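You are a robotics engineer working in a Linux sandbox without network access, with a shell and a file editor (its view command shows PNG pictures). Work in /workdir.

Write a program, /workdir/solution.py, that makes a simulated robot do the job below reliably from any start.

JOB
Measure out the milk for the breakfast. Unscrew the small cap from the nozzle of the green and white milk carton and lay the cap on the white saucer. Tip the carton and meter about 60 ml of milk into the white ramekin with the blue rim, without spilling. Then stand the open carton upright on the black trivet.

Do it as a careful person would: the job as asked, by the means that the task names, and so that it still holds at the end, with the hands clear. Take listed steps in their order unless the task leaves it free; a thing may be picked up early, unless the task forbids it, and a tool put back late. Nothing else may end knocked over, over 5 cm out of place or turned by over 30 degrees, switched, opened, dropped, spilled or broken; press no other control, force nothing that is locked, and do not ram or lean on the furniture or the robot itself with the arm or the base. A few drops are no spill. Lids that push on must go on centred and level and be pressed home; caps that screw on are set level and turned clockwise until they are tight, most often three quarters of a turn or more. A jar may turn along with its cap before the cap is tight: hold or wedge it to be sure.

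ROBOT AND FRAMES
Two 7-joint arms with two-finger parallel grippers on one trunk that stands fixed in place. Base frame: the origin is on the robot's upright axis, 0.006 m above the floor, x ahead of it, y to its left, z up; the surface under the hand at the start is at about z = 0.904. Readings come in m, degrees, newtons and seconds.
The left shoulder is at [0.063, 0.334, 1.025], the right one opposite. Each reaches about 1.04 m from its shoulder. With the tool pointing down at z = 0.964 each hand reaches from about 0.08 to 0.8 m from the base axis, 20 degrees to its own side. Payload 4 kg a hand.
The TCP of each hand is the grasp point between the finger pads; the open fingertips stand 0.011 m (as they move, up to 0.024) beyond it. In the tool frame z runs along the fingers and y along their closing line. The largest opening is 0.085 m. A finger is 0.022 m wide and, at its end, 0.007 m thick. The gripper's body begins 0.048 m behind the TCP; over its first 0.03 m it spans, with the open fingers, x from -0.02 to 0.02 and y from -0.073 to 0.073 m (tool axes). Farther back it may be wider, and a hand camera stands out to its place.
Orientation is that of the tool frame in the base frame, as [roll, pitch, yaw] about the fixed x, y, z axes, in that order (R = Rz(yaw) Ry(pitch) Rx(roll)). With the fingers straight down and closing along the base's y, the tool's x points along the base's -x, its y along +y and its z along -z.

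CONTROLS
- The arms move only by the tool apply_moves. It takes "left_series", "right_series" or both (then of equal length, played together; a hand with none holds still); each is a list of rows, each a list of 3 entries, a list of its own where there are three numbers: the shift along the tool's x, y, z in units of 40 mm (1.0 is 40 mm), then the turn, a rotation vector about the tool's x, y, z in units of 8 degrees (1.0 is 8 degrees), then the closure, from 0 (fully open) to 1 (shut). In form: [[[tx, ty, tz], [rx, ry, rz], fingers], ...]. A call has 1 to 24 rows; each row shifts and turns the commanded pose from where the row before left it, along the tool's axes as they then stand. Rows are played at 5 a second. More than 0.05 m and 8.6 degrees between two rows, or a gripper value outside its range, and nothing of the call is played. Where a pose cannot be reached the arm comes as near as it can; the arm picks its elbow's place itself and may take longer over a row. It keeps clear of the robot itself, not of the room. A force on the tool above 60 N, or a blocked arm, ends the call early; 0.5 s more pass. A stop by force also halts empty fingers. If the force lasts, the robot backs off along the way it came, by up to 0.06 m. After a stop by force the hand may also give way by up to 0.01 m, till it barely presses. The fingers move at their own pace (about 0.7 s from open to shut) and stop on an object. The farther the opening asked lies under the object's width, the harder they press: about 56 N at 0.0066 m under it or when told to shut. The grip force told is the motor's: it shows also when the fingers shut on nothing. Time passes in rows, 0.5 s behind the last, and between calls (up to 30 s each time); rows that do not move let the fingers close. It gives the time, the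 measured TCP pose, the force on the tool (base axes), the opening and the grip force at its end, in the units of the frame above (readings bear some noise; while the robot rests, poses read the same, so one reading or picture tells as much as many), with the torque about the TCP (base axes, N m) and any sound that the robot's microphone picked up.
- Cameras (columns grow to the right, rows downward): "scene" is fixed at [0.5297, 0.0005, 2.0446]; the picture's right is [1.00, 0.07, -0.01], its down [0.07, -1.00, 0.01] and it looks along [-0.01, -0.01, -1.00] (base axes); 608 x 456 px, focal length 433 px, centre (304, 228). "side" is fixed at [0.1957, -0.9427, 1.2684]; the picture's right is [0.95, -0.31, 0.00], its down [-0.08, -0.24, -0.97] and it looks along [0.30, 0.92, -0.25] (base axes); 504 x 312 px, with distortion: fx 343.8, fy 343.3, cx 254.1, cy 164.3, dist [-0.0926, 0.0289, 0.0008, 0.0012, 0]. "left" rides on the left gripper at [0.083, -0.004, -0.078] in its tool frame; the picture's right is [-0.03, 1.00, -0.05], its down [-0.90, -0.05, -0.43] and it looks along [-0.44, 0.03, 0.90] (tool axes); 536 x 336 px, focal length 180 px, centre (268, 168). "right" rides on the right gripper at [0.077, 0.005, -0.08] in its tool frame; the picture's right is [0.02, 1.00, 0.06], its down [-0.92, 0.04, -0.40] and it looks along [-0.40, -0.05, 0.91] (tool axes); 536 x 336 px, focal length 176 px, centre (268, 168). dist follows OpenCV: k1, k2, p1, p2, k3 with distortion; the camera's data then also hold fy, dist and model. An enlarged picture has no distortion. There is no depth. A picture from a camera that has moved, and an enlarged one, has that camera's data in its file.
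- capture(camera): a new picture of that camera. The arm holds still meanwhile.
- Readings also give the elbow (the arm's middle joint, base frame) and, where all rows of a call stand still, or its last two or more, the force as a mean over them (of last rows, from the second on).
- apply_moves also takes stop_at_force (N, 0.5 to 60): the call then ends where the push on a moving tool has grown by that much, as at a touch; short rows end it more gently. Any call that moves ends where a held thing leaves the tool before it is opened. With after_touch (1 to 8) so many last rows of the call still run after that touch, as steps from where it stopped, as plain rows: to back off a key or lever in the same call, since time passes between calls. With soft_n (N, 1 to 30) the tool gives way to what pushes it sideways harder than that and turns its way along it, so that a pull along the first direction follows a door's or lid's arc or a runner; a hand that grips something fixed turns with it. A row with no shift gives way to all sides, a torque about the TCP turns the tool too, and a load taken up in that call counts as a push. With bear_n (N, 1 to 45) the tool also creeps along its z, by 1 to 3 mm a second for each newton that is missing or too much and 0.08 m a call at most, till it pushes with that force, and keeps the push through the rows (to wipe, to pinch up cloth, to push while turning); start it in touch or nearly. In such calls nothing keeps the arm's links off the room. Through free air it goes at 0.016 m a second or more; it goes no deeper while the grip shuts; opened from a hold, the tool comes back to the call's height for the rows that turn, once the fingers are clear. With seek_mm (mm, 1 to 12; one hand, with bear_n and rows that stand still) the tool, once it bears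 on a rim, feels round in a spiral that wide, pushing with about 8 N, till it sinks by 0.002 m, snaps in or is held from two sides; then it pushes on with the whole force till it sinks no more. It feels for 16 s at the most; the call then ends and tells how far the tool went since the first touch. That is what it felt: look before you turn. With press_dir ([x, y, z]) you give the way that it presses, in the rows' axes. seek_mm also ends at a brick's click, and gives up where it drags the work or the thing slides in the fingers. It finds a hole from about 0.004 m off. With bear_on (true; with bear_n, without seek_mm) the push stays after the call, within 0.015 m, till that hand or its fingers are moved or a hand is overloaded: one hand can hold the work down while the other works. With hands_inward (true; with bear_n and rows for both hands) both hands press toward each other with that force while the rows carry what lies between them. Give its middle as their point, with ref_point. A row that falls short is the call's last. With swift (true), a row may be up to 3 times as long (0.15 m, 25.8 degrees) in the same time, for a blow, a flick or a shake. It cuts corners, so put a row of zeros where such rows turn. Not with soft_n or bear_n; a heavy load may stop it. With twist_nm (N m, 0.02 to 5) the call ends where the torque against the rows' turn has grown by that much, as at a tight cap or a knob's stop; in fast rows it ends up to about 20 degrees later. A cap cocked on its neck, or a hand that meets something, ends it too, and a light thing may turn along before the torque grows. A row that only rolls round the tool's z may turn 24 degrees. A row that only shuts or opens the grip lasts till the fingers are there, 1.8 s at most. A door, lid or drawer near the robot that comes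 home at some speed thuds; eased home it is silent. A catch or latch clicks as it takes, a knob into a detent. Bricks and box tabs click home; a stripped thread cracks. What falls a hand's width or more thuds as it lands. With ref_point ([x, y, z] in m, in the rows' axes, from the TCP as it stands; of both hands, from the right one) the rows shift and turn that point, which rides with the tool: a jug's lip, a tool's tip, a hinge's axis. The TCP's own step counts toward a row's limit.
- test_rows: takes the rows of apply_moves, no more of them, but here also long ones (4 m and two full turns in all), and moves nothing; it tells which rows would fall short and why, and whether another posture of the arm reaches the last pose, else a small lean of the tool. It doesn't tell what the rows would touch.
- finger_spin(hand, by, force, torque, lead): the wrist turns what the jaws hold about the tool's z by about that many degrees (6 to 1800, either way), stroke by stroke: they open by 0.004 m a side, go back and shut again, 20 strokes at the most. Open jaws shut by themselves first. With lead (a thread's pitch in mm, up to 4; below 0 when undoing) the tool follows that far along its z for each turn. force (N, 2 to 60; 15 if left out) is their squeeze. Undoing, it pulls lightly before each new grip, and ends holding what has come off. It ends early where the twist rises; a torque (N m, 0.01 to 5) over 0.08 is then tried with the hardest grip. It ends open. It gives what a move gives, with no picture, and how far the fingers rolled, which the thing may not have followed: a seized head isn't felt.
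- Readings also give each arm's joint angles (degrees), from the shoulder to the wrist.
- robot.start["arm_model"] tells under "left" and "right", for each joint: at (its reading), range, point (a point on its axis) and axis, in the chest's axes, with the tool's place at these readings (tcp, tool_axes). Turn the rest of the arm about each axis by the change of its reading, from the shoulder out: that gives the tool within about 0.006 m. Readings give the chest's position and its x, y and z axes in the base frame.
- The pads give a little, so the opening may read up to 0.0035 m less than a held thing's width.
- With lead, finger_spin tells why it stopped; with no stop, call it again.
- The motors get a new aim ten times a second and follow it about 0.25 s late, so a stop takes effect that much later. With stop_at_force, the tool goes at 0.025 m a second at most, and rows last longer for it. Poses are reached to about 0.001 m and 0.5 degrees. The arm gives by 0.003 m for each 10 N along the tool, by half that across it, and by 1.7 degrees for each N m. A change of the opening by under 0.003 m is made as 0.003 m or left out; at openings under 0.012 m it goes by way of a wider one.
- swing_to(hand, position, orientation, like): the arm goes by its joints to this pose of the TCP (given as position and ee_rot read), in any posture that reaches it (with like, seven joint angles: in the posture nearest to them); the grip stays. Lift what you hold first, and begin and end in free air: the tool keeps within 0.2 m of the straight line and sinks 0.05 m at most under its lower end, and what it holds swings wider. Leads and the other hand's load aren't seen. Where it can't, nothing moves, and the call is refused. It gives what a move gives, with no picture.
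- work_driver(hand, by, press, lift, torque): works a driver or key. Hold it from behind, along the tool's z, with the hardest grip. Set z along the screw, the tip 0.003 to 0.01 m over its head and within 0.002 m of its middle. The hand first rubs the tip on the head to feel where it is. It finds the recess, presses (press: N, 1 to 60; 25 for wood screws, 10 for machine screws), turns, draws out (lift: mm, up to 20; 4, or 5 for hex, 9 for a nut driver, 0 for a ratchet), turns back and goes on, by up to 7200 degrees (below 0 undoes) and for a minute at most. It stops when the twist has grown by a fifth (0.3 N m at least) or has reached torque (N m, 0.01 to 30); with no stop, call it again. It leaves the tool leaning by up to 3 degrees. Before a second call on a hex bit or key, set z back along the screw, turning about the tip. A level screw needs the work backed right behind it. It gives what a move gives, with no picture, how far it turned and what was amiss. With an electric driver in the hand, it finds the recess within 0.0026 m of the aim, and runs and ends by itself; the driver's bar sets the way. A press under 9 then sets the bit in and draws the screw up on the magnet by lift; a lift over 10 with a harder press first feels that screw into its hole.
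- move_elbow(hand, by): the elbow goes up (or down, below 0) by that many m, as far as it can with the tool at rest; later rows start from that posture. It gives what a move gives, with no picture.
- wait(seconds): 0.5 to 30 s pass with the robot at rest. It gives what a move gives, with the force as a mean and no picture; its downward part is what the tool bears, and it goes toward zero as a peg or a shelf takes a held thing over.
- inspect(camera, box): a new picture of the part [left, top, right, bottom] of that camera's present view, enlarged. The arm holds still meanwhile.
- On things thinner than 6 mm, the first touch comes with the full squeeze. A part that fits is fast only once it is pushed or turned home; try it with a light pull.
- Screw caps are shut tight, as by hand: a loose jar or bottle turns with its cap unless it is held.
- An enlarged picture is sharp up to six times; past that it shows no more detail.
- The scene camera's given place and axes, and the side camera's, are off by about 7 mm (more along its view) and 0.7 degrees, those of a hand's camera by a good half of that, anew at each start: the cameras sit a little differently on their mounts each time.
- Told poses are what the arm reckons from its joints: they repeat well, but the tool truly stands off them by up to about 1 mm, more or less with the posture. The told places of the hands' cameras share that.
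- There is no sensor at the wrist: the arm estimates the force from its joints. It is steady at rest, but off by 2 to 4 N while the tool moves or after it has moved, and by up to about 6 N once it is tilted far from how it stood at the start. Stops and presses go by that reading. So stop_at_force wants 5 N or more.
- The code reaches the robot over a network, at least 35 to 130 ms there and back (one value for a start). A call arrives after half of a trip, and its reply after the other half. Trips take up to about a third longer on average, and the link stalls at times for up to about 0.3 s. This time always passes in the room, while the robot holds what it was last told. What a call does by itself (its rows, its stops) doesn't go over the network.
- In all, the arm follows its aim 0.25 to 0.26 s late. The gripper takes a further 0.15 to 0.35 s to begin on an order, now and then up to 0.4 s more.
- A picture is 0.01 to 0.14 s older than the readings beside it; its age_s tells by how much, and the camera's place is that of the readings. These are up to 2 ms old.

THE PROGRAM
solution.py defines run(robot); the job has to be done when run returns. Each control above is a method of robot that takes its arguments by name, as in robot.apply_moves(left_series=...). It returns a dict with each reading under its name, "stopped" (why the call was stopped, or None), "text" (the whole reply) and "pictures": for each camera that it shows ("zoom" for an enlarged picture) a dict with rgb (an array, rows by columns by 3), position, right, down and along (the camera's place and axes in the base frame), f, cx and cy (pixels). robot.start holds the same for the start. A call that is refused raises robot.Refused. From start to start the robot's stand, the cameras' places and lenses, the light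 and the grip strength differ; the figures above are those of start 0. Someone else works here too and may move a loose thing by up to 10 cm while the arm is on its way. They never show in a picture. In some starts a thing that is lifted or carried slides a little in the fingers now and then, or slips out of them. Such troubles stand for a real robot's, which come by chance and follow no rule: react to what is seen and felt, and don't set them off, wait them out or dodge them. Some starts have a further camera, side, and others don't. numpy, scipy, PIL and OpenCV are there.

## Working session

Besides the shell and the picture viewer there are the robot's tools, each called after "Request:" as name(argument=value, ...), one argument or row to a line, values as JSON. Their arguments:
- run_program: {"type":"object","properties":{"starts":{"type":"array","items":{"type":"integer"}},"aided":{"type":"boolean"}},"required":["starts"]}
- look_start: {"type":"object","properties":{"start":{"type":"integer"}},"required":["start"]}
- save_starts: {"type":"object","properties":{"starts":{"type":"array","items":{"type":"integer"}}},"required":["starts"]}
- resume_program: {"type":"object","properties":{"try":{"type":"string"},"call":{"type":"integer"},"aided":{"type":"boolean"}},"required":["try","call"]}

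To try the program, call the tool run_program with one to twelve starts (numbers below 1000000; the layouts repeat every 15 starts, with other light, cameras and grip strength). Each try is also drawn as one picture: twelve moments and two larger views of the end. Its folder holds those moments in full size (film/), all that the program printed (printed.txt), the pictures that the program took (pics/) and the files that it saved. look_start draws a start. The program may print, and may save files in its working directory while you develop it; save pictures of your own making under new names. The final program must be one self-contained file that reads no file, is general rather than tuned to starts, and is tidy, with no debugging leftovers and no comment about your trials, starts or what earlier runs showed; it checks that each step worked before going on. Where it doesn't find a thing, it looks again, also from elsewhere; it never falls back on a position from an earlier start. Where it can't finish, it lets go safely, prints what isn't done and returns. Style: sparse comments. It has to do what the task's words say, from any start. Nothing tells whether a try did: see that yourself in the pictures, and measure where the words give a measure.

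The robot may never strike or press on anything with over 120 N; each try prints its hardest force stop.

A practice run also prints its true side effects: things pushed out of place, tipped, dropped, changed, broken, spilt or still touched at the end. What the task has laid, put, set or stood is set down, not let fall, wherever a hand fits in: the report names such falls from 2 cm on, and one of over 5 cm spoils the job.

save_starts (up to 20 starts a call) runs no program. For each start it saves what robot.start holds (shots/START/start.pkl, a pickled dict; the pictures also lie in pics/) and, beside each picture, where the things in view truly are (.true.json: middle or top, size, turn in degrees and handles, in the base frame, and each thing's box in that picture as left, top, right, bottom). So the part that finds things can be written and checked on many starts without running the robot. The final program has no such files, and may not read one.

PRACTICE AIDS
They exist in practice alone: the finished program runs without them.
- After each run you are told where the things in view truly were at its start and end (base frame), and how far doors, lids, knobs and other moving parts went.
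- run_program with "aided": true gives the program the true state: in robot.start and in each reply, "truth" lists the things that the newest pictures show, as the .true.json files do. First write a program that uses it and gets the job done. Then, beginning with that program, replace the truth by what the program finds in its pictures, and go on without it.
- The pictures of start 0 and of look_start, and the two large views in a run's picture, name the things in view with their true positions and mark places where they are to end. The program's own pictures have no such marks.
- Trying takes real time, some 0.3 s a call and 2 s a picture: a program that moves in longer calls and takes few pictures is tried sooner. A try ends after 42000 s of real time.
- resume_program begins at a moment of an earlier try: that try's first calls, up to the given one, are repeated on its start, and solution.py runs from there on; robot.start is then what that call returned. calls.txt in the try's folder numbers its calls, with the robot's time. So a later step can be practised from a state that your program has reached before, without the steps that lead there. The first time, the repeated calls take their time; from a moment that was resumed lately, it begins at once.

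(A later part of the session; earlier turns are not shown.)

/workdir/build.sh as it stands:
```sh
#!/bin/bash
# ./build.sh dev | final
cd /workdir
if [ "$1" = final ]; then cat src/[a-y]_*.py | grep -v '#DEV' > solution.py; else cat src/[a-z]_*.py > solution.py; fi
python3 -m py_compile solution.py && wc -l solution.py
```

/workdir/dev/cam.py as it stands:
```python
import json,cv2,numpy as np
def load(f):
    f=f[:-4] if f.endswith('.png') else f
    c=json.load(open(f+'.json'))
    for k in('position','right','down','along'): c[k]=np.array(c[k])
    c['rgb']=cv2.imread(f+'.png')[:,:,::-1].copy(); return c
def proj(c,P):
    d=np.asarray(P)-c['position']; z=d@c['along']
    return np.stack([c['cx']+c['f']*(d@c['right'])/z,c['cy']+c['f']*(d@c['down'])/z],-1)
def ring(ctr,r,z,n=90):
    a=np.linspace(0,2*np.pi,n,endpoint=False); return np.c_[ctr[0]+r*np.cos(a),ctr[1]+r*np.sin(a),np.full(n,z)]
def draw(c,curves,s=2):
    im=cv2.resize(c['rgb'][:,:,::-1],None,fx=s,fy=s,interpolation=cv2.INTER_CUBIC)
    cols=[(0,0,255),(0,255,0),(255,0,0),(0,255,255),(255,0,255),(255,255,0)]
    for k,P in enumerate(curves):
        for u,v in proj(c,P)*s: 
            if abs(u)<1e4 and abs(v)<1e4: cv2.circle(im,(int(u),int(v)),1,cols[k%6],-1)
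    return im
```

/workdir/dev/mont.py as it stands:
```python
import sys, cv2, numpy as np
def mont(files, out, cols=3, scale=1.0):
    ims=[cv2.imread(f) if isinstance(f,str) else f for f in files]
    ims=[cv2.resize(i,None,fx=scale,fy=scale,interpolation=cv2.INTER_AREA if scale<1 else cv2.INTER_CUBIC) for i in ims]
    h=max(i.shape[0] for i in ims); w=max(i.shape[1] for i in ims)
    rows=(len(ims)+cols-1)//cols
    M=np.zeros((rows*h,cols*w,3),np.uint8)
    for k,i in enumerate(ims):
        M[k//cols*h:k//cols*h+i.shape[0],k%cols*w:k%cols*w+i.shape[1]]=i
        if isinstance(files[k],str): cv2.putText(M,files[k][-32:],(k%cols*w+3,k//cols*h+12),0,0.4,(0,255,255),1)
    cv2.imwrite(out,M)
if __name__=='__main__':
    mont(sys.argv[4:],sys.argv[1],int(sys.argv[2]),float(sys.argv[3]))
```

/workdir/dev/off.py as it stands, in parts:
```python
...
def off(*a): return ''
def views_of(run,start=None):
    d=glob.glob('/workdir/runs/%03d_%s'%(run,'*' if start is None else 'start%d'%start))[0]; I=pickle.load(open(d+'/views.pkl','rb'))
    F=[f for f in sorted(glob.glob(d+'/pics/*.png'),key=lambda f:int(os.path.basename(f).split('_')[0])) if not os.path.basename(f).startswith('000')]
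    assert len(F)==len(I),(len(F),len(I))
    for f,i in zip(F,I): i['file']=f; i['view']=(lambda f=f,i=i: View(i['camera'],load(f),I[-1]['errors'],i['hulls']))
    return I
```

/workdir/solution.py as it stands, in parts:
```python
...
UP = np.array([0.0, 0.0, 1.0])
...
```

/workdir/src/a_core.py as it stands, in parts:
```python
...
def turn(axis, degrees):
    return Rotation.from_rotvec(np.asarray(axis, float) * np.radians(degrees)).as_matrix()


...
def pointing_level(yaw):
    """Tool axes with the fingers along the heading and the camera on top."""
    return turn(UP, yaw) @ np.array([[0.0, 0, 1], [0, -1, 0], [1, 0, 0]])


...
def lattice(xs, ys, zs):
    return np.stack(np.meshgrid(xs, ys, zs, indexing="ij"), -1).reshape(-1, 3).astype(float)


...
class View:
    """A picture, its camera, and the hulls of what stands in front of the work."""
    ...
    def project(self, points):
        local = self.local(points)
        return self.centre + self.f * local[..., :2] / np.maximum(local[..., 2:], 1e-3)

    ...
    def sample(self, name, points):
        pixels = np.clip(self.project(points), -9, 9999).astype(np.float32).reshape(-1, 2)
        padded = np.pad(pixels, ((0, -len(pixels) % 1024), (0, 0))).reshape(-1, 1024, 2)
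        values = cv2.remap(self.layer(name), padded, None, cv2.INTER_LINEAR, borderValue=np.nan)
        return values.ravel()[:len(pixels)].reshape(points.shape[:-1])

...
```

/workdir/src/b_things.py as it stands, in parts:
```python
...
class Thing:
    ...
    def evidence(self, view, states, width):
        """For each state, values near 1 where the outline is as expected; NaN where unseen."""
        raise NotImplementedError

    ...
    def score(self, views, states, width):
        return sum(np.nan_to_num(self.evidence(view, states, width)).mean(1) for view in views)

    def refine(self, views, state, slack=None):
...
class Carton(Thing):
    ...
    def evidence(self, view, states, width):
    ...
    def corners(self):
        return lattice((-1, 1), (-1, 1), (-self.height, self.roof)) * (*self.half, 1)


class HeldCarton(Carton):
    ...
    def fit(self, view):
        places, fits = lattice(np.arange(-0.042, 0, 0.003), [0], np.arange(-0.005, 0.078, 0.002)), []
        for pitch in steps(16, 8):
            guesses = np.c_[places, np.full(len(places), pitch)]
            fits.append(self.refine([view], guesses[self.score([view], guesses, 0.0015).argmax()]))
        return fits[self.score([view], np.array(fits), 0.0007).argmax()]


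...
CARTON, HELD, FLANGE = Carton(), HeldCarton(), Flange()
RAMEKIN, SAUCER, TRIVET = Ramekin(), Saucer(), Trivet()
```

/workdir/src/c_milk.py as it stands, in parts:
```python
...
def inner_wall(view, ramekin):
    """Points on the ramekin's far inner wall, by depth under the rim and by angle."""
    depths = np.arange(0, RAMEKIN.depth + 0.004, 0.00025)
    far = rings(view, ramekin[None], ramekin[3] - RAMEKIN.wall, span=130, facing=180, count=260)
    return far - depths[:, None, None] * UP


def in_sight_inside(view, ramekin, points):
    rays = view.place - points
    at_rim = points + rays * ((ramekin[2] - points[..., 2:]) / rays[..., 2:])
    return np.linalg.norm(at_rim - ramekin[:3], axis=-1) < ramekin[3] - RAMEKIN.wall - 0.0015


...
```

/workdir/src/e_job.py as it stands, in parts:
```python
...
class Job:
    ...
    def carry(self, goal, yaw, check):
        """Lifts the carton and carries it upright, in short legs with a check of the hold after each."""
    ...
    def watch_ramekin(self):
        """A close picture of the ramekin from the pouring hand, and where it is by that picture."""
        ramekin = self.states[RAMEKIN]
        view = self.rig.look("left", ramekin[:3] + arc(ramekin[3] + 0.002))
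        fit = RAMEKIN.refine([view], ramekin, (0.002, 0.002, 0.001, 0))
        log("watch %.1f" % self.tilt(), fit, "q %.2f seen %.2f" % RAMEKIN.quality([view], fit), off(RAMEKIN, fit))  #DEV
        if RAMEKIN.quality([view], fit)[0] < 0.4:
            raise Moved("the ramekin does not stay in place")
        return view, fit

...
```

View /workdir/dev/o.png

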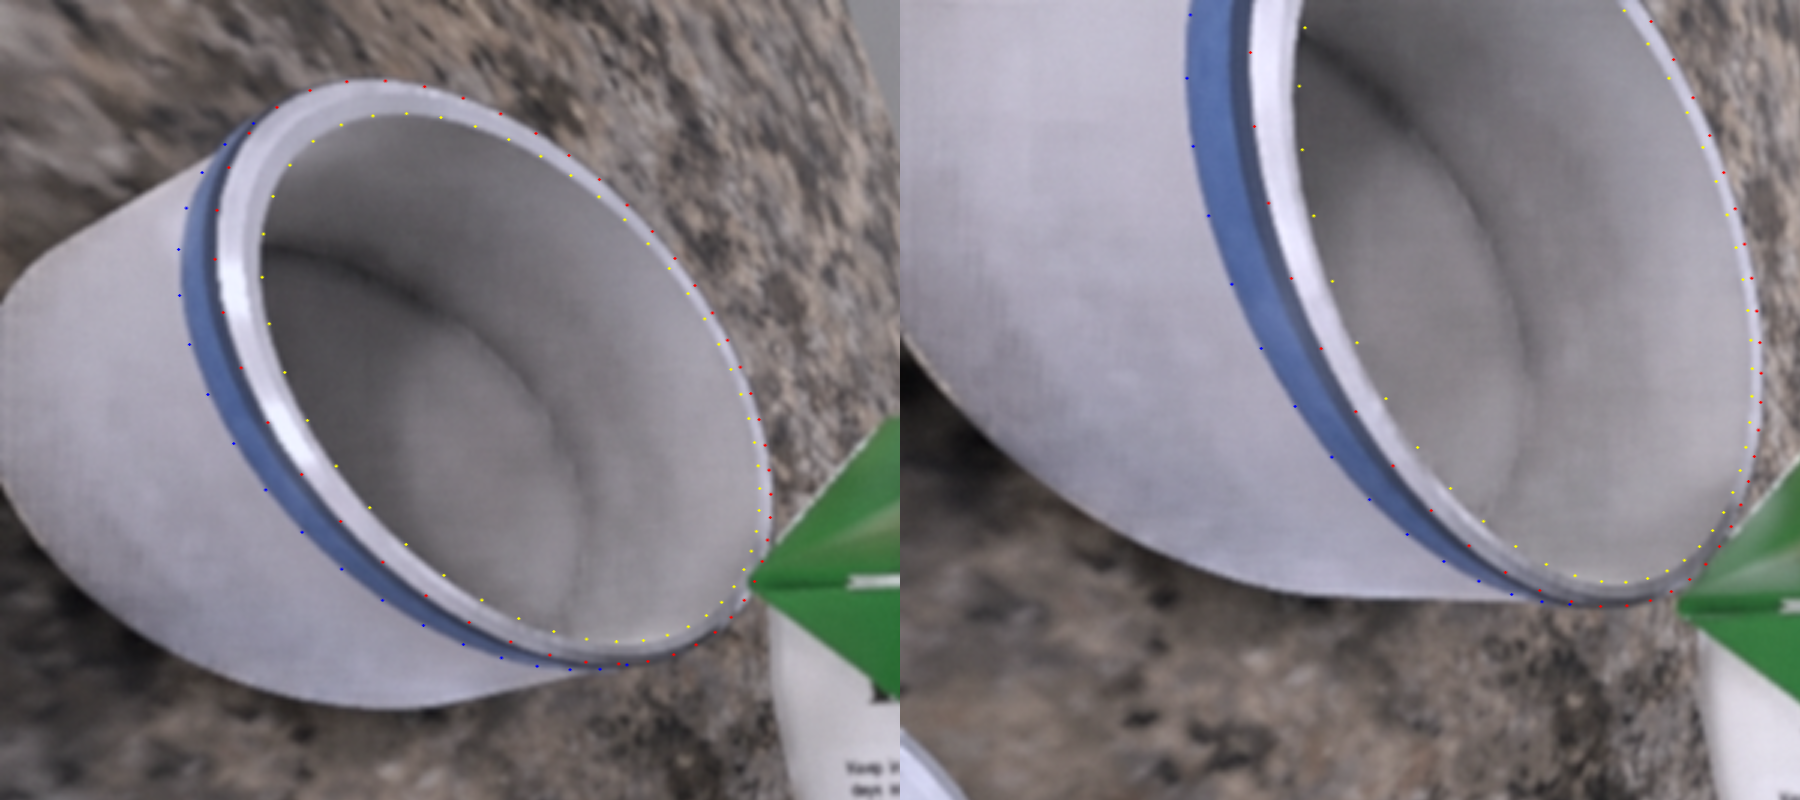

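```bash
cd /workdir && python3 - <<'E'
exec(open('/workdir/dev/off.py').read())
C=pickle.load(open('dev/cal10.pkl','rb'))
z,E=C[14]
i=[i for i in views_of(10,14) if 'check_hold' in i['stack']][0]
p=np.array(i['now']['left_position']); R=Rotation.from_euler('xyz',i['now']['left_ee_rot'],degrees=True).as_matrix()@pointing_level(0).T
v=View('left',load(i['file']),E,i['hulls']).carry(p,R.T,np.zeros(3)); print(v.place)
places=lattice(np.arange(-0.042, 0, 0.003), [0], np.arange(-0.005, 0.078, 0.002))
for w in (0.0015,0.003):
  G=np.c_[places,np.zeros(len(places))]; sc=HELD.score([v],G,w)
  for k in np.argsort(-sc)[:5]: print(w,G[k],sc[k],[round(float(np.nanmean(x)),2) for x in np.split(HELD.evidence(v,G[k][None],w)[0],[10,28,38,56])], HELD.refine([v],G[k]))
g=np.array([-0.03,0,0.063,0]); print(HELD.score([v],g[None],0.0015),HELD.score([v],g[None],0.0007),[round(float(np.nanmean(x)),2) for x in np.split(HELD.evidence(v,g[None],0.0015)[0],[10,28,38,56])])
E
```

```text
[-0.0835 -0.0053  0.0746]
0.0015 [-0.03   0.     0.063  0.   ] 0.6199308 [0.14, 0.83, 0.93, 0.86, 0.35] [-0.0307  0.0005  0.0628  0.2074]
0.0015 [-0.033  0.     0.063  0.   ] 0.5881007 [0.17, 0.85, 0.83, 0.86, 0.24] [-0.0307  0.0005  0.0628  0.2074]
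0.0015 [-0.027  0.     0.063  0.   ] 0.55160093 [0.16, 0.82, 0.35, 0.85, 0.34] [-0.0307  0.0005  0.0629  0.254 ]
0.0015 [-0.024  0.     0.063  0.   ] 0.4708249 [0.17, 0.8, 0.0, 0.83, 0.23] [-0.0289  0.0004  0.0625  0.    ]
0.0015 [-0.036  0.     0.063  0.   ] 0.44481012 [0.18, 0.81, -0.0, 0.82, 0.14] [-0.0311  0.0005  0.0632  0.614 ]
0.003 [-0.033  0.     0.065  0.   ] 0.5673214 [0.18, 0.83, 0.93, 0.83, 0.15] [-0.0307  0.0005  0.0628  0.1944]
0.003 [-0.03   0.     0.063  0.   ] 0.56204253 [0.07, 0.74, 0.93, 0.85, 0.26] [-0.0307  0.0005  0.0628  0.2074]
0.003 [-0.027  0.     0.063  0.   ] 0.55884904 [0.12, 0.72, 0.93, 0.84, 0.24] [-0.0307  0.0005  0.0629  0.254 ]
0.003 [-0.03   0.     0.065  0.   ] 0.5507651 [0.19, 0.82, 0.93, 0.82, 0.1] [-0.0307  0.0005  0.0628  0.1944]
0.003 [-0.036  0.     0.065  0.   ] 0.5501065 [0.18, 0.79, 0.93, 0.8, 0.15] [-0.0311  0.0003  0.063   0.311 ]
[0.6199] [0.5332] [0.14, 0.83, 0.93, 0.86, 0.35]
```

```bash
cd /workdir && sed -i 's/np.array(fits), 0.0007).argmax()/np.array(fits), 0.002).argmax()/' src/b_things.py && sed -i 's/RAMEKIN.quality(\[view\], fit)\[0\] < 0.4:/RAMEKIN.quality([view], fit)[0] < 0.25:/' src/e_job.py && python3 dev/t10.py | tail -4 && ./build.sh dev
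```

```text
14 [0.0143 0.0005 0.0627 0.2074] [0.62 0.99] [0.0148 0.0006 0.0642] 0.21
14 [ 0.0145  0.0002  0.0557 11.2996] [0.56 0.99] [0.015  0.0002 0.0643] 0.21
14 [0.0149 0.     0.0627 0.324 ] [0.71 0.99] [0.0155 0.0004 0.0635] 0.21
14 [0.015  0.0004 0.063  0.1944] [0.67 0.99] [0.0148 0.0012 0.0639] 0.21
1119 solution.py
```

Request:
run_program(
  starts=[6,7,8,9,14],
  aided=true,
)

```text
start 6: the program ran to its end; ended at 190 s after 155 calls; force stops 0; side effects: none; picture: runs/011_start6/film.png
truly, at the start (base frame, m): shelf stable milk carton middle [0.536, -0.166, 1.002], turned 5.0 degrees; blue-rimmed ramekin middle [0.586, 0.25, 0.94], turned 42.0 degrees; trivet middle [0.716, -0.057, 0.917], turned 23.0 degrees; sifter lid middle [0.33, 0.226, 0.958], turned -18.0 degrees; breakfast bowl middle [0.36, -0.006, 0.942], turned 5.0 degrees; cinnamon shaker middle [0.33, 0.226, 0.932], turned -18.0 degrees; quarter-cup measure middle [0.477, 0.077, 0.92], turned 149.0 degrees; half-cup measure middle [0.462, 0.199, 0.925], turned -139.0 degrees; lid middle [0.536, -0.166, 1.094], turned 5.0 degrees; small plastic cup middle [0.542, 0.149, 0.927], turned -37.0 degrees; eggshell middle [0.37, 0.308, 0.922], turned -38.0 degrees; spoon middle [0.388, -0.136, 0.917], turned 23.0 degrees; glass measuring jug middle [0.284, 0.401, 0.956], turned -16.0 degrees; eggshell middle [0.503, 0.354, 0.93], turned 3.0 degrees; kitchen scale middle [0.449, -0.842, 0.917], turned -65.0 degrees; dish soap pump middle [0.658, -0.414, 1.067], slid to -0.0 (shut 0.0, open 0.013)
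truly, at the end (base frame, m): shelf stable milk carton middle [0.718, -0.056, 1.02], turned -39.0 degrees; blue-rimmed ramekin middle [0.586, 0.25, 0.94], turned 42.0 degrees; trivet middle [0.716, -0.057, 0.917], turned 23.0 degrees; quarter-cup measure middle [0.477, 0.077, 0.92], turned 149.0 degrees; small plastic cup middle [0.542, 0.149, 0.927], turned -37.0 degrees; half-cup measure middle [0.462, 0.199, 0.925], turned -139.0 degrees; breakfast bowl middle [0.36, -0.006, 0.942], turned 5.0 degrees; spoon middle [0.388, -0.136, 0.917], turned 23.0 degrees; cane syrup bottle flip lid middle [0.887, -0.242, 1.071], turned to -0.0 degrees (shut 0.0, open 150.0); cane syrup bottle middle [0.887, -0.242, 0.988], turned -179.0 degrees; kitchen scale middle [0.449, -0.842, 0.917], turned -65.0 degrees; sifter lid middle [0.33, 0.226, 0.958], turned -18.0 degrees; dish soap pump middle [0.658, -0.414, 1.067], slid to -0.0 (shut 0.0, open 0.013); eggshell middle [0.503, 0.354, 0.93], turned 3.0 degrees; lid middle [0.48, -0.327, 0.92], turned -26.0 degrees; cinnamon shaker middle [0.33, 0.226, 0.932], turned -18.0 degrees
truly, parts that move: dish soap pump slides from 0 (shut) to 13 (open) mm: -0 at the start, -0 to -0 on the way, -0 at the end; cane syrup bottle flip lid turns from 0 (shut) to 150 (open) degrees: -0 at the start, -0 to -0 on the way, -0 at the end
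real 1891 s, 82 pictures

start 7: the program ran to its end; ended at 188 s after 137 calls; force stops 0; side effects: none; picture: runs/011_start7/film.png
truly, at the start (base frame, m): shelf stable milk carton middle [0.531, -0.093, 0.998], turned 7.0 degrees; blue-rimmed ramekin middle [0.581, 0.294, 0.935], turned 21.0 degrees; trivet middle [0.69, 0.028, 0.913], turned -11.0 degrees; lid middle [0.531, -0.093, 1.09], turned 7.0 degrees; breakfast bowl middle [0.35, 0.06, 0.937], turned 7.0 degrees; sifter lid middle [0.291, 0.272, 0.953], turned 12.0 degrees; quarter-cup measure middle [0.464, 0.147, 0.915], turned 151.0 degrees; cinnamon shaker middle [0.291, 0.272, 0.927], turned 12.0 degrees; spoon middle [0.375, -0.087, 0.912], turned 31.0 degrees; half-cup measure middle [0.445, 0.269, 0.92], turned -137.0 degrees; small plastic cup middle [0.534, 0.205, 0.922], turned -4.0 degrees; eggshell middle [0.386, 0.362, 0.917], turned 5.0 degrees; saucer middle [0.48, -0.281, 0.914], turned 26.0 degrees; eggshell middle [0.432, 0.421, 0.925], turned 6.0 degrees; glass measuring jug middle [0.313, 0.494, 0.951], turned 39.0 degrees
truly, at the end (base frame, m): shelf stable milk carton middle [0.692, 0.029, 1.015], turned -34.0 degrees; blue-rimmed ramekin middle [0.581, 0.294, 0.935], turned 21.0 degrees; trivet middle [0.69, 0.028, 0.913], turned -11.0 degrees; quarter-cup measure middle [0.464, 0.147, 0.915], turned 151.0 degrees; small plastic cup middle [0.534, 0.205, 0.922], turned -4.0 degrees; half-cup measure middle [0.445, 0.269, 0.92], turned -137.0 degrees; breakfast bowl middle [0.35, 0.06, 0.937], turned 7.0 degrees; kitchen scale middle [0.457, -0.693, 0.913], turned -34.0 degrees; spoon middle [0.375, -0.087, 0.912], turned 31.0 degrees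; kitchen scale tare button middle [0.454, -0.795, 0.923], slid to -0.0 (shut 0.0, open 0.002); sifter lid middle [0.291, 0.272, 0.953], turned 12.0 degrees; eggshell middle [0.386, 0.362, 0.917], turned 5.0 degrees; cinnamon shaker middle [0.291, 0.272, 0.927], turned 12.0 degrees; eggshell middle [0.432, 0.421, 0.925], turned 6.0 degrees
truly, parts that move: kitchen scale tare button slides from 0 (shut) to 2 (open) mm: -0 at the start, -0 to -0 on the way, -0 at the end
real 1574 s, 72 pictures

start 8: the program ran to its end; ended at 197 s after 142 calls; force stops 0; side effects: none; picture: runs/011_start8/film.png
truly, at the start (base frame, m): shelf stable milk carton middle [0.551, -0.199, 1.005], turned 1.0 degrees; blue-rimmed ramekin middle [0.649, 0.179, 0.942], turned 10.0 degrees; trivet middle [0.492, -0.363, 0.92], turned -17.0 degrees; lid middle [0.551, -0.199, 1.097], turned 1.0 degrees; sifter lid middle [0.375, 0.128, 0.961], turned -17.0 degrees; breakfast bowl middle [0.387, -0.028, 0.945], turned 1.0 degrees; quarter-cup measure middle [0.509, 0.047, 0.923], turned 145.0 degrees; small plastic cup middle [0.568, 0.088, 0.929], turned -17.0 degrees; cinnamon shaker middle [0.375, 0.128, 0.934], turned -17.0 degrees; half-cup measure middle [0.502, 0.17, 0.927], turned -142.0 degrees; spoon middle [0.426, -0.139, 0.919], turned 22.0 degrees; eggshell middle [0.446, 0.271, 0.924], turned 24.0 degrees; eggshell middle [0.49, 0.331, 0.932], turned -29.0 degrees; saucer middle [0.735, -0.102, 0.921], turned 17.0 degrees; canister lid middle [0.562, 0.423, 1.046], turned -41.0 degrees; glass measuring jug middle [0.389, 0.392, 0.958], turned -36.0 degrees
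truly, at the end (base frame, m): shelf stable milk carton middle [0.49, -0.361, 1.023], turned -50.0 degrees; blue-rimmed ramekin middle [0.649, 0.179, 0.942], turned 10.0 degrees; trivet middle [0.492, -0.363, 0.92], turned -17.0 degrees; spoon middle [0.426, -0.139, 0.919], turned 22.0 degrees; breakfast bowl middle [0.387, -0.028, 0.945], turned 1.0 degrees; kitchen scale middle [0.417, -0.866, 0.92], turned -111.0 degrees; quarter-cup measure middle [0.509, 0.047, 0.923], turned 145.0 degrees
truly, parts that move: cane syrup bottle flip lid turns from 0 (shut) to 150 (open) degrees: -0 at the start, -0 to -0 on the way, -0 at the end; kitchen scale tare button slides from 0 (shut) to 2 (open) mm: -0 at the start, -0 to -0 on the way, -0 at the end
real 1505 s, 77 pictures

start 9: the program ran to its end; ended at 251 s after 182 calls; force stops 0; side effects: none; picture: runs/011_start9/film.png
truly, at the start (base frame, m): shelf stable milk carton middle [0.579, -0.14, 1.001], turned 2.0 degrees; blue-rimmed ramekin middle [0.657, 0.276, 0.938], turned 6.0 degrees; trivet middle [0.762, -0.014, 0.917], turned -8.0 degrees; lid middle [0.579, -0.14, 1.093], turned 2.0 degrees; sifter lid middle [0.389, 0.275, 0.957], turned -26.0 degrees; breakfast bowl middle [0.411, 0.027, 0.941], turned 2.0 degrees; spoon middle [0.431, -0.142, 0.915], turned -35.0 degrees; cinnamon shaker middle [0.389, 0.275, 0.93], turned -26.0 degrees; quarter-cup measure middle [0.531, 0.105, 0.919], turned 147.0 degrees; half-cup measure middle [0.521, 0.228, 0.923], turned -141.0 degrees; small plastic cup middle [0.583, 0.152, 0.925], turned -15.0 degrees; saucer middle [0.506, -0.31, 0.917], turned 12.0 degrees; eggshell middle [0.482, 0.329, 0.92], turned -1.0 degrees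; glass measuring jug middle [0.375, 0.429, 0.954], turned -15.0 degrees; eggshell middle [0.52, 0.38, 0.928], turned 1.0 degrees
truly, at the end (base frame, m): shelf stable milk carton middle [0.762, -0.013, 1.02], turned -34.0 degrees; blue-rimmed ramekin middle [0.657, 0.276, 0.938], turned 6.0 degrees; trivet middle [0.762, -0.014, 0.917], turned -8.0 degrees; quarter-cup measure middle [0.531, 0.105, 0.919], turned 147.0 degrees; small plastic cup middle [0.583, 0.152, 0.925], turned -15.0 degrees; kitchen scale tare button middle [0.366, -0.752, 0.926], slid to -0.0 (shut 0.0, open 0.002); half-cup measure middle [0.521, 0.228, 0.923], turned -141.0 degrees; breakfast bowl middle [0.411, 0.027, 0.941], turned 2.0 degrees; kitchen scale middle [0.466, -0.731, 0.916], turned -111.0 degrees; dish soap pump middle [1.014, -0.06, 1.066], slid to -0.0 (shut 0.0, open 0.013); spoon middle [0.431, -0.142, 0.915], turned -35.0 degrees; cane syrup bottle flip lid middle [0.964, -0.209, 1.074], turned to -0.0 degrees (shut 0.0, open 150.0); dish soap middle [1.007, -0.067, 0.976], turned -136.0 degrees; sifter lid middle [0.389, 0.275, 0.957], turned -26.0 degrees; eggshell middle [0.482, 0.329, 0.92], turned -1.0 degrees; cane syrup bottle middle [0.964, -0.209, 0.988], turned 34.0 degrees
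truly, parts that move: cane syrup bottle flip lid turns from 0 (shut) to 150 (open) degrees: -0 at the start, -0 to -0 on the way, -0 at the end; dish soap pump slides from 0 (shut) to 13 (open) mm: -0 at the start, -0 to -0 on the way, -0 at the end; kitchen scale tare button slides from 0 (shut) to 2 (open) mm: -0 at the start, -0 to -0 on the way, -0 at the end
real 1909 s, 93 pictures

start 14: the program ran to its end; ended at 249 s after 209 calls; force stops 0; side effects: none; picture: runs/011_start14/film.png
truly, at the start (base frame, m): shelf stable milk carton middle [0.545, -0.292, 0.997], turned -6.0 degrees; blue-rimmed ramekin middle [0.679, 0.061, 0.934], turned 22.0 degrees; trivet middle [0.76, -0.227, 0.912], turned 8.0 degrees; lid middle [0.545, -0.292, 1.089], turned -6.0 degrees; sifter lid middle [0.372, 0.032, 0.953], turned -8.0 degrees; cinnamon shaker middle [0.372, 0.032, 0.926], turned -8.0 degrees; breakfast bowl middle [0.405, -0.101, 0.936], turned -6.0 degrees; spoon middle [0.432, -0.27, 0.911], turned 57.0 degrees; quarter-cup measure middle [0.535, -0.042, 0.914], turned 138.0 degrees; small plastic cup middle [0.589, -0.003, 0.921], turned 0.0 degrees; half-cup measure middle [0.545, 0.081, 0.919], turned -150.0 degrees; eggshell middle [0.503, 0.189, 0.916], turned 15.0 degrees; saucer middle [0.44, -0.466, 0.913], turned -19.0 degrees; eggshell middle [0.567, 0.231, 0.923], turned -8.0 degrees; glass measuring jug middle [0.463, 0.291, 0.95], turned 3.0 degrees
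truly, at the end (base frame, m): shelf stable milk carton middle [0.759, -0.225, 1.015], turned -47.0 degrees; blue-rimmed ramekin middle [0.679, 0.061, 0.934], turned 22.0 degrees; trivet middle [0.76, -0.227, 0.912], turned 8.0 degrees; cane syrup bottle flip lid middle [0.488, -0.73, 1.073], turned to -0.0 degrees (shut 0.0, open 150.0); quarter-cup measure middle [0.535, -0.042, 0.914], turned 138.0 degrees; small plastic cup middle [0.589, -0.003, 0.921], turned 0.0 degrees; cane syrup bottle middle [0.488, -0.73, 0.986], turned -52.0 degrees; lid middle [0.44, -0.466, 0.915], turned -44.0 degrees; half-cup measure middle [0.545, 0.081, 0.919], turned -150.0 degrees; saucer middle [0.44, -0.466, 0.913], turned -19.0 degrees; spoon middle [0.432, -0.27, 0.911], turned 57.0 degrees; breakfast bowl middle [0.405, -0.101, 0.936], turned -6.0 degrees; sifter lid middle [0.372, 0.032, 0.953], turned -8.0 degrees; bag of trail mix middle [0.805, -0.497, 0.998], turned 143.0 degrees; cinnamon shaker middle [0.372, 0.032, 0.926], turned -8.0 degrees; kitchen scale middle [0.338, -0.932, 0.912], turned -146.0 degrees
truly, parts that move: cane syrup bottle flip lid turns from 0 (shut) to 150 (open) degrees: -0 at the start, -0 to -0 on the way, -0 at the end
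real 1372 s, 113 pictures
```

```bash
cd /workdir; for s in 6 7 8 9 14; do echo "== $s"; grep -c SLIPPED runs/011_start$s/log.txt; grep "^splashed" runs/011_start$s/log.txt | awk '{printf "%d:%.3f ",$2,$3}'; echo; grep "^watch" runs/011_start$s/log.txt | tail -10 | sed -n '1p;3p;10p' | cut -c1-120; grep "^flange" runs/011_start$s/log.txt | sed 's/.*np.float64(\(0\....\).*) off/\1 off/'; done; grep "^hold\|SLIP" runs/011_start14/log.txt | head -20; grep "^hold\|SLIP" runs/011_start8/log.txt | head -30 | awk 'NR%2==0'
```

```text
== 6
0
751:0.022 716:0.012 681:0.013 646:0.010 611:0.010 576:0.016 541:0.020 506:0.009 471:0.016 436:0.019 401:0.014 366:0.013 331:0.011 296:0.063 
watch 91.3 [0.5854 0.25   0.9704 0.0422] q 0.61 seen 0.74 off [-0.6 -0. ]
watch 88.4 [0.5852 0.2505 0.9706 0.0422] q 0.56 seen 0.79 off [-0.8  0.5]
watch 70.1 [0.5853 0.2501 0.9709 0.0422] q 0.61 seen 1.00 off [-0.7  0.1]
0.854 off [-1.4  0.5] off [-0.5  0.3] 0.17690338205810952
== 7
0
751:0.016 716:0.011 681:0.009 646:0.006 611:0.007 576:0.012 541:0.021 
watch 81.8 [0.5808 0.2952 0.9662 0.0422] q 0.64 seen 1.00 off [-0.2  1.2]
watch 78.2 [0.5808 0.2951 0.9664 0.0422] q 0.68 seen 1.00 off [-0.2  1.1]
watch 70.2 [0.5807 0.2947 0.9662 0.0422] q 0.66 seen 1.00 off [-0.3  0.7]
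0.931 off [0.9 0.4] off [-0.5  0.5] 0.17752871469733922
== 8
0
749:0.009 714:0.072 679:0.113 644:0.122 609:0.081 
watch 78.7 [0.6496 0.1782 0.9731 0.0422] q 0.63 seen 0.82 off [ 0.6 -0.8]
watch 75.1 [0.6494 0.1784 0.9733 0.0422] q 0.62 seen 0.98 off [ 0.4 -0.6]
watch 69.9 [0.6495 0.1786 0.9735 0.0422] q 0.57 seen 1.00 off [ 0.5 -0.4]
0.395 off [ 1.  -0.6] off [ 0.5 -0.2] 0.17736297023770387
== 9
1
750:0.006 715:0.003 680:0.004 645:0.003 610:0.002 575:0.003 540:0.009 505:0.007 470:0.007 435:0.005 400:0.004 365:0.002 330:0.002 295:0.002 260:0.057 
watch 92.7 [0.6581 0.2746 0.9698 0.0422] q 0.56 seen 0.73 off [ 1.1 -1.4]
watch 89.3 [0.6578 0.2744 0.9699 0.0422] q 0.49 seen 0.76 off [ 0.8 -1.6]
watch 70.0 [0.6577 0.2752 0.9694 0.0422] q 0.66 seen 1.00 off [ 0.7 -0.8]
0.562 off [1.6 0.3] off [0.2 1.7] 0.17656224767924644
== 14
2
751:0.076 716:0.153 681:0.145 646:0.120 611:0.098 
watch 78.6 [0.6797 0.0595 0.9638 0.0422] q 0.60 seen 0.78 off [ 0.7 -1.5]
watch 75.0 [0.6794 0.0592 0.9638 0.0422] q 0.61 seen 0.89 off [ 0.4 -1.8]
watch 70.2 [0.6796 0.0596 0.9637 0.0422] q 0.58 seen 1.00 off [ 0.6 -1.4]
0.458 off [ 0.6 -0.2] off [-0.   0.1] 0.17634704418395442
hold [0.0154 0.0003 0.0617 0.5596] q 0.59 true [0.0148 0.0006 0.0635] tilt 0
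hold [0.0156 0.0004 0.0617 0.5466] q 0.59 true [0.0149 0.0006 0.0635] tilt 0
hold [ 0.0154  0.0002  0.0542 11.5234] q 0.57 true [0.0151 0.0006 0.0636] tilt 0
SLIPPED
hold [ 0.0162  0.      0.0621 -1.855 ] q 0.58 true [0.0151 0.0006 0.0636] tilt 0
hold [ 0.0163 -0.0001  0.062  -1.855 ] q 0.60 true [0.0155 0.0001 0.0637] tilt 1
hold [0.0151 0.0004 0.0616 0.324 ] q 0.63 true [0.0146 0.0011 0.0633] tilt 2
hold [0.016  0.0002 0.0616 0.324 ] q 0.62 true [0.0155 0.0001 0.0633] tilt 1
hold [ 0.0188 -0.0001  0.0626  0.1944] q 0.61 true [0.0183 0.0007 0.0644] tilt 0
hold [ 0.0189  0.0001  0.0559 10.5   ] q 0.57 true [0.0181 0.0002 0.0647] tilt 0
SLIPPED
hold [ 0.0191  0.0001  0.0556 10.5   ] q 0.57 true [0.0181 0.0002 0.0637] tilt 0
hold [ 0.0194  0.0001  0.0628 -1.855 ] q 0.48 true [0.0182 0.0003 0.064 ] tilt 10
hold [ 0.0187 -0.0001  0.0628  0.3534] q 0.58 true [0.0182 0.0004 0.0649] tilt 1
hold [0.0189 0.0002 0.0628 0.2434] q 0.59 true [0.0179 0.0002 0.0648] tilt 0
hold [0.0186 0.0002 0.0611 0.2644] q 0.64 true [0.018  0.0004 0.0631] tilt 0
hold [0.0186 0.0001 0.0612 0.0467] q 0.58 true [0.0185 0.0005 0.063 ] tilt 0
hold [0.0183 0.0002 0.0609 0.684 ] q 0.59 true [0.0178 0.0007 0.0625] tilt 0
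hold [0.0186 0.0006 0.0614 0.4104] q 0.64 true [0.0178 0.0004 0.0628] tilt 1
hold [0.0185 0.0005 0.0618 0.4156] q 0.69 true [0.0184 0.0006 0.0632] tilt 1
hold [ 0.0156 -0.      0.0635  0.394 ] q 0.61 true [0.0149 0.0005 0.0633] tilt 0
hold [ 0.0151 -0.0005  0.0634  0.311 ] q 0.65 true [ 0.0147 -0.0004  0.0634] tilt 0
hold [ 0.0161 -0.0003  0.0632  0.07  ] q 0.67 true [ 0.0157 -0.0005  0.0633] tilt 0
hold [ 0.0137  0.      0.0617 -3.03  ] q 0.73 true [0.0167 0.0009 0.0632] tilt 74
hold [ 0.0137 -0.0003  0.0618 -3.0222] q 0.73 true [0.0172 0.0003 0.0629] tilt 76
hold [ 0.0098 -0.0006  0.0543 -8.1166] q 0.74 true [0.0205 0.0003 0.0562] tilt 5
hold [ 0.0113 -0.0003  0.0541 -8.5184] q 0.72 true [0.0204 0.0006 0.0556] tilt 2
hold [ 0.0111 -0.0005  0.0542 -9.855 ] q 0.77 true [0.0206 0.0006 0.056 ] tilt 0
hold [ 0.0117  0.0002  0.0425 -8.8222] q 0.81 true [0.0229 0.0002 0.0437] tilt 2
```

```bash
cd /workdir && python3 - <<'E'
exec(open('/workdir/dev/off.py').read())
ims=[]
for s in (6,7,8,9,14):
    K=[i for i in views_of(11,s) if 'watch_ramekin' in i['stack']]
    for i in (K[-10],K[-8],K[-6],K[-2],K[-1]): ims.append(cv2.imread(i['file'])[:,80:460])
mont(ims,'dev/o.png',5,1)
E
```

```text
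(no output)
```

View /workdir/dev/o.png

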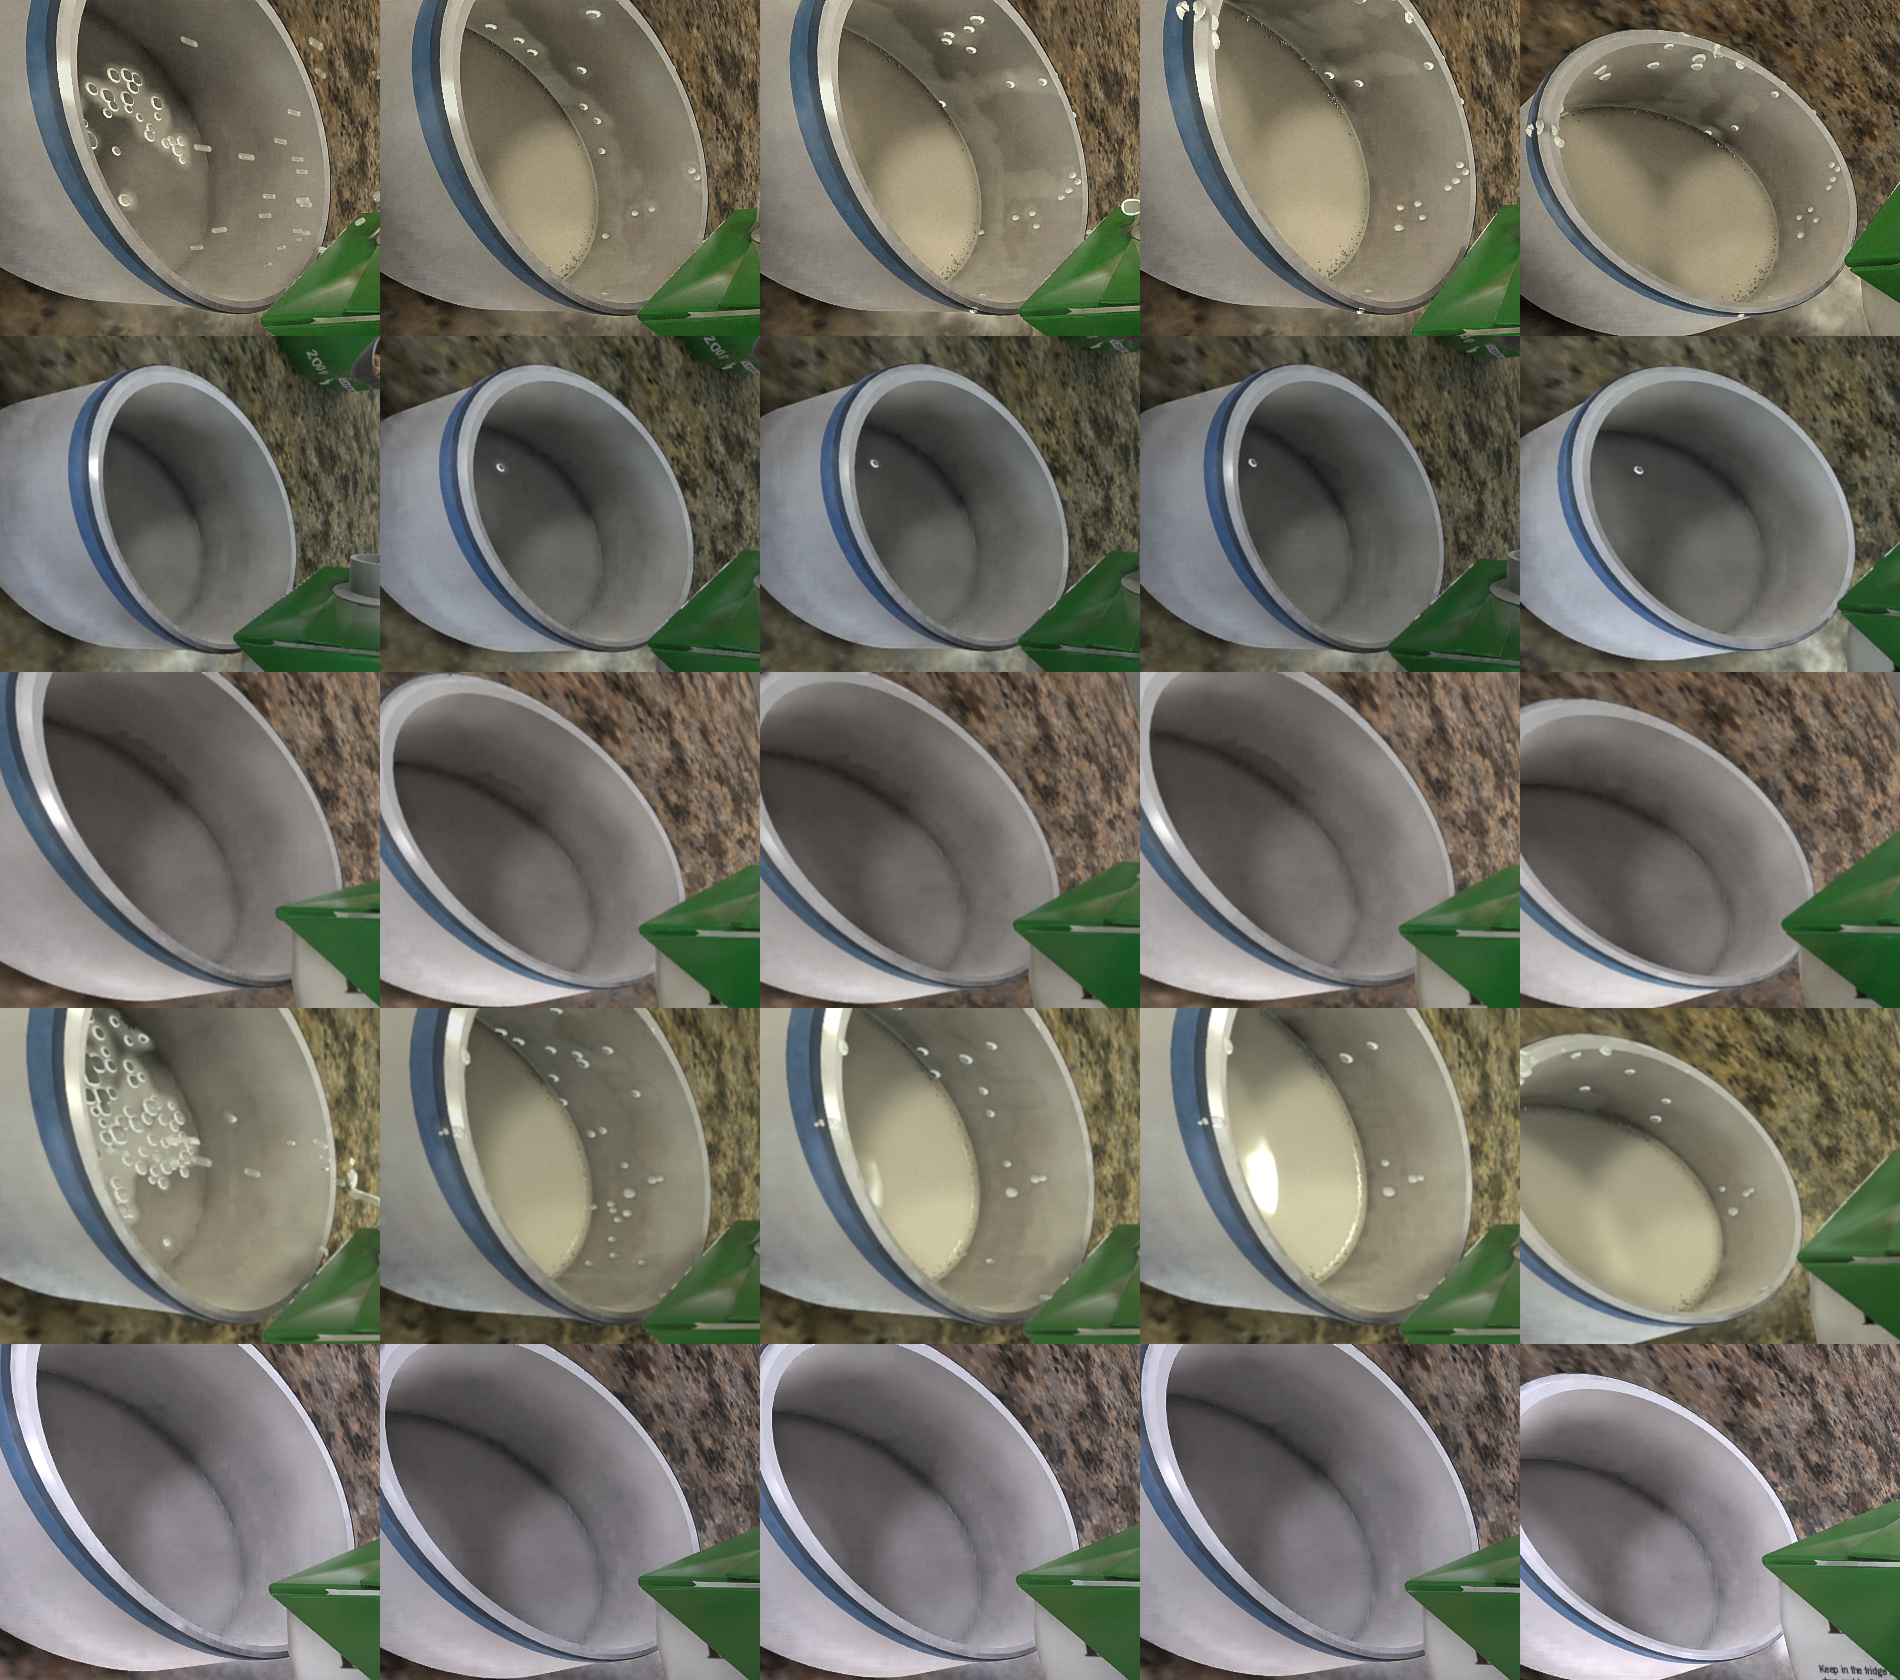

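```bash
cd /workdir && cat >> dev/off.py <<'E'
def watches(run,s):
    out=[]
    for i in views_of(run,s):
        if 'watch_ramekin' not in i['stack']: continue
        p=np.array(i['now']['left_position']); F=Rotation.from_euler('xyz',i['now']['left_ee_rot'],degrees=True).as_matrix()@pointing_level(0).T
        R=F@turn((0,1,0),i['hold'][3]); v=i['view'](); v.hulls=[*v.hulls,p+F@i['hold'][:3]+(CARTON.corners()*(1.05,1.08,1)+0.002*UP)@R.T]
        f=RAMEKIN.refine([v],i['states']['ramekin'],(0.002,0.002,0.001,0)); v.tilt=np.degrees(np.arccos(R[2,2])); v.time=i['now']['time']; out.append((v,f))
    return out
def unwrap(v,f):
    P=inner_wall(v,f); px=v.project(P).astype(np.float32); im=cv2.remap(v.rgb,px,None,cv2.INTER_LINEAR)
    im[~(in_sight_inside(v,f,P)&np.isfinite(v.sample('light',P)))]=0; return im[:,:,::-1].astype(np.uint8)
E
python3 - <<'E'
exec(open('/workdir/dev/off.py').read())
ims=[]
for s in (6,9):
    W=watches(11,s)
    for k in (-11,-9,-7,-5,-3,-2,-1): ims.append(unwrap(*W[k]))
mont(ims,'dev/o.png',7,1); a=cv2.imread('dev/o.png')
ims=[]
for s in (6,9):
    I=views_of(11,s); K=[i for i in I if i.get('thing')=='ramekin' and i['camera']=='scene' and i['zoom']]
    ims.append(cv2.imread(K[-1]['file']))
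K=[i for i in I if 'see_hold' in i['stack']]; ims.append(cv2.imread(K[-1]['file']))
mont(ims,'dev/o.png',3,1); b=cv2.imread('dev/o.png'); w=min(a.shape[1],b.shape[1]); cv2.imwrite('dev/o.png',np.vstack([a[:,:w],b[:,:w]]))
E
grep "^sip" runs/011_start{6,9}/log.txt -h | cut -c1-150
```

```text
sip [91.6 91.9 92.1 92.4 92.5 92.5 92.6 92.6 92.6 92.7 92.7 92.8 92.8 92.8 92.9 91.6 90.4 89.1 87.8] 15.659344954121138
sip [90.  91.  92.  93.  93.  93.1 93.1 93.2 93.2 93.2 93.3 93.3 93.4 93.4 93.4 93.5 92.2 91.  89.7 88.5] 31.38098191120372
sip [89.9 91.1 92.3 93.5 93.6 93.6 93.7 93.7 93.8 93.8 93.8 93.9 93.9 94.  94.  94.  92.8 91.6 90.3 89.1] 47.004165944772836
sip [89.4 91.  92.5 94.1 94.2 94.2 94.2 94.3 94.3 94.4 94.4 94.5 94.5 94.5 93.3 92.1 90.9 89.7] 60.246272370729
sip [93.  93.2 93.5 93.7 93.8 93.8 93.9 93.9 93.9 94.  94.  94.1 94.1 94.1 94.2 93.  91.7 90.5 89.3] 15.758882598147636
sip [90.6 91.8 93.  94.3 94.4 94.4 94.4 94.5 94.5 94.6 94.6 94.6 94.7 94.7 94.8 94.8 93.6 92.4 91.1 89.9] 31.393132995739137
sip [91.3 92.5 93.7 94.8 94.9 95.  95.  95.1 95.1 95.1 95.2 95.2 95.3 95.3 95.4 95.4 94.2 93.  91.7 90.5] 47.058301344965344
sip [91.8 93.  94.2 95.5 95.6 95.6 95.6 95.7 95.7 95.8 95.8 95.9 95.9 96.  94.7 93.5 92.3 91.1] 60.43805529889278
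```

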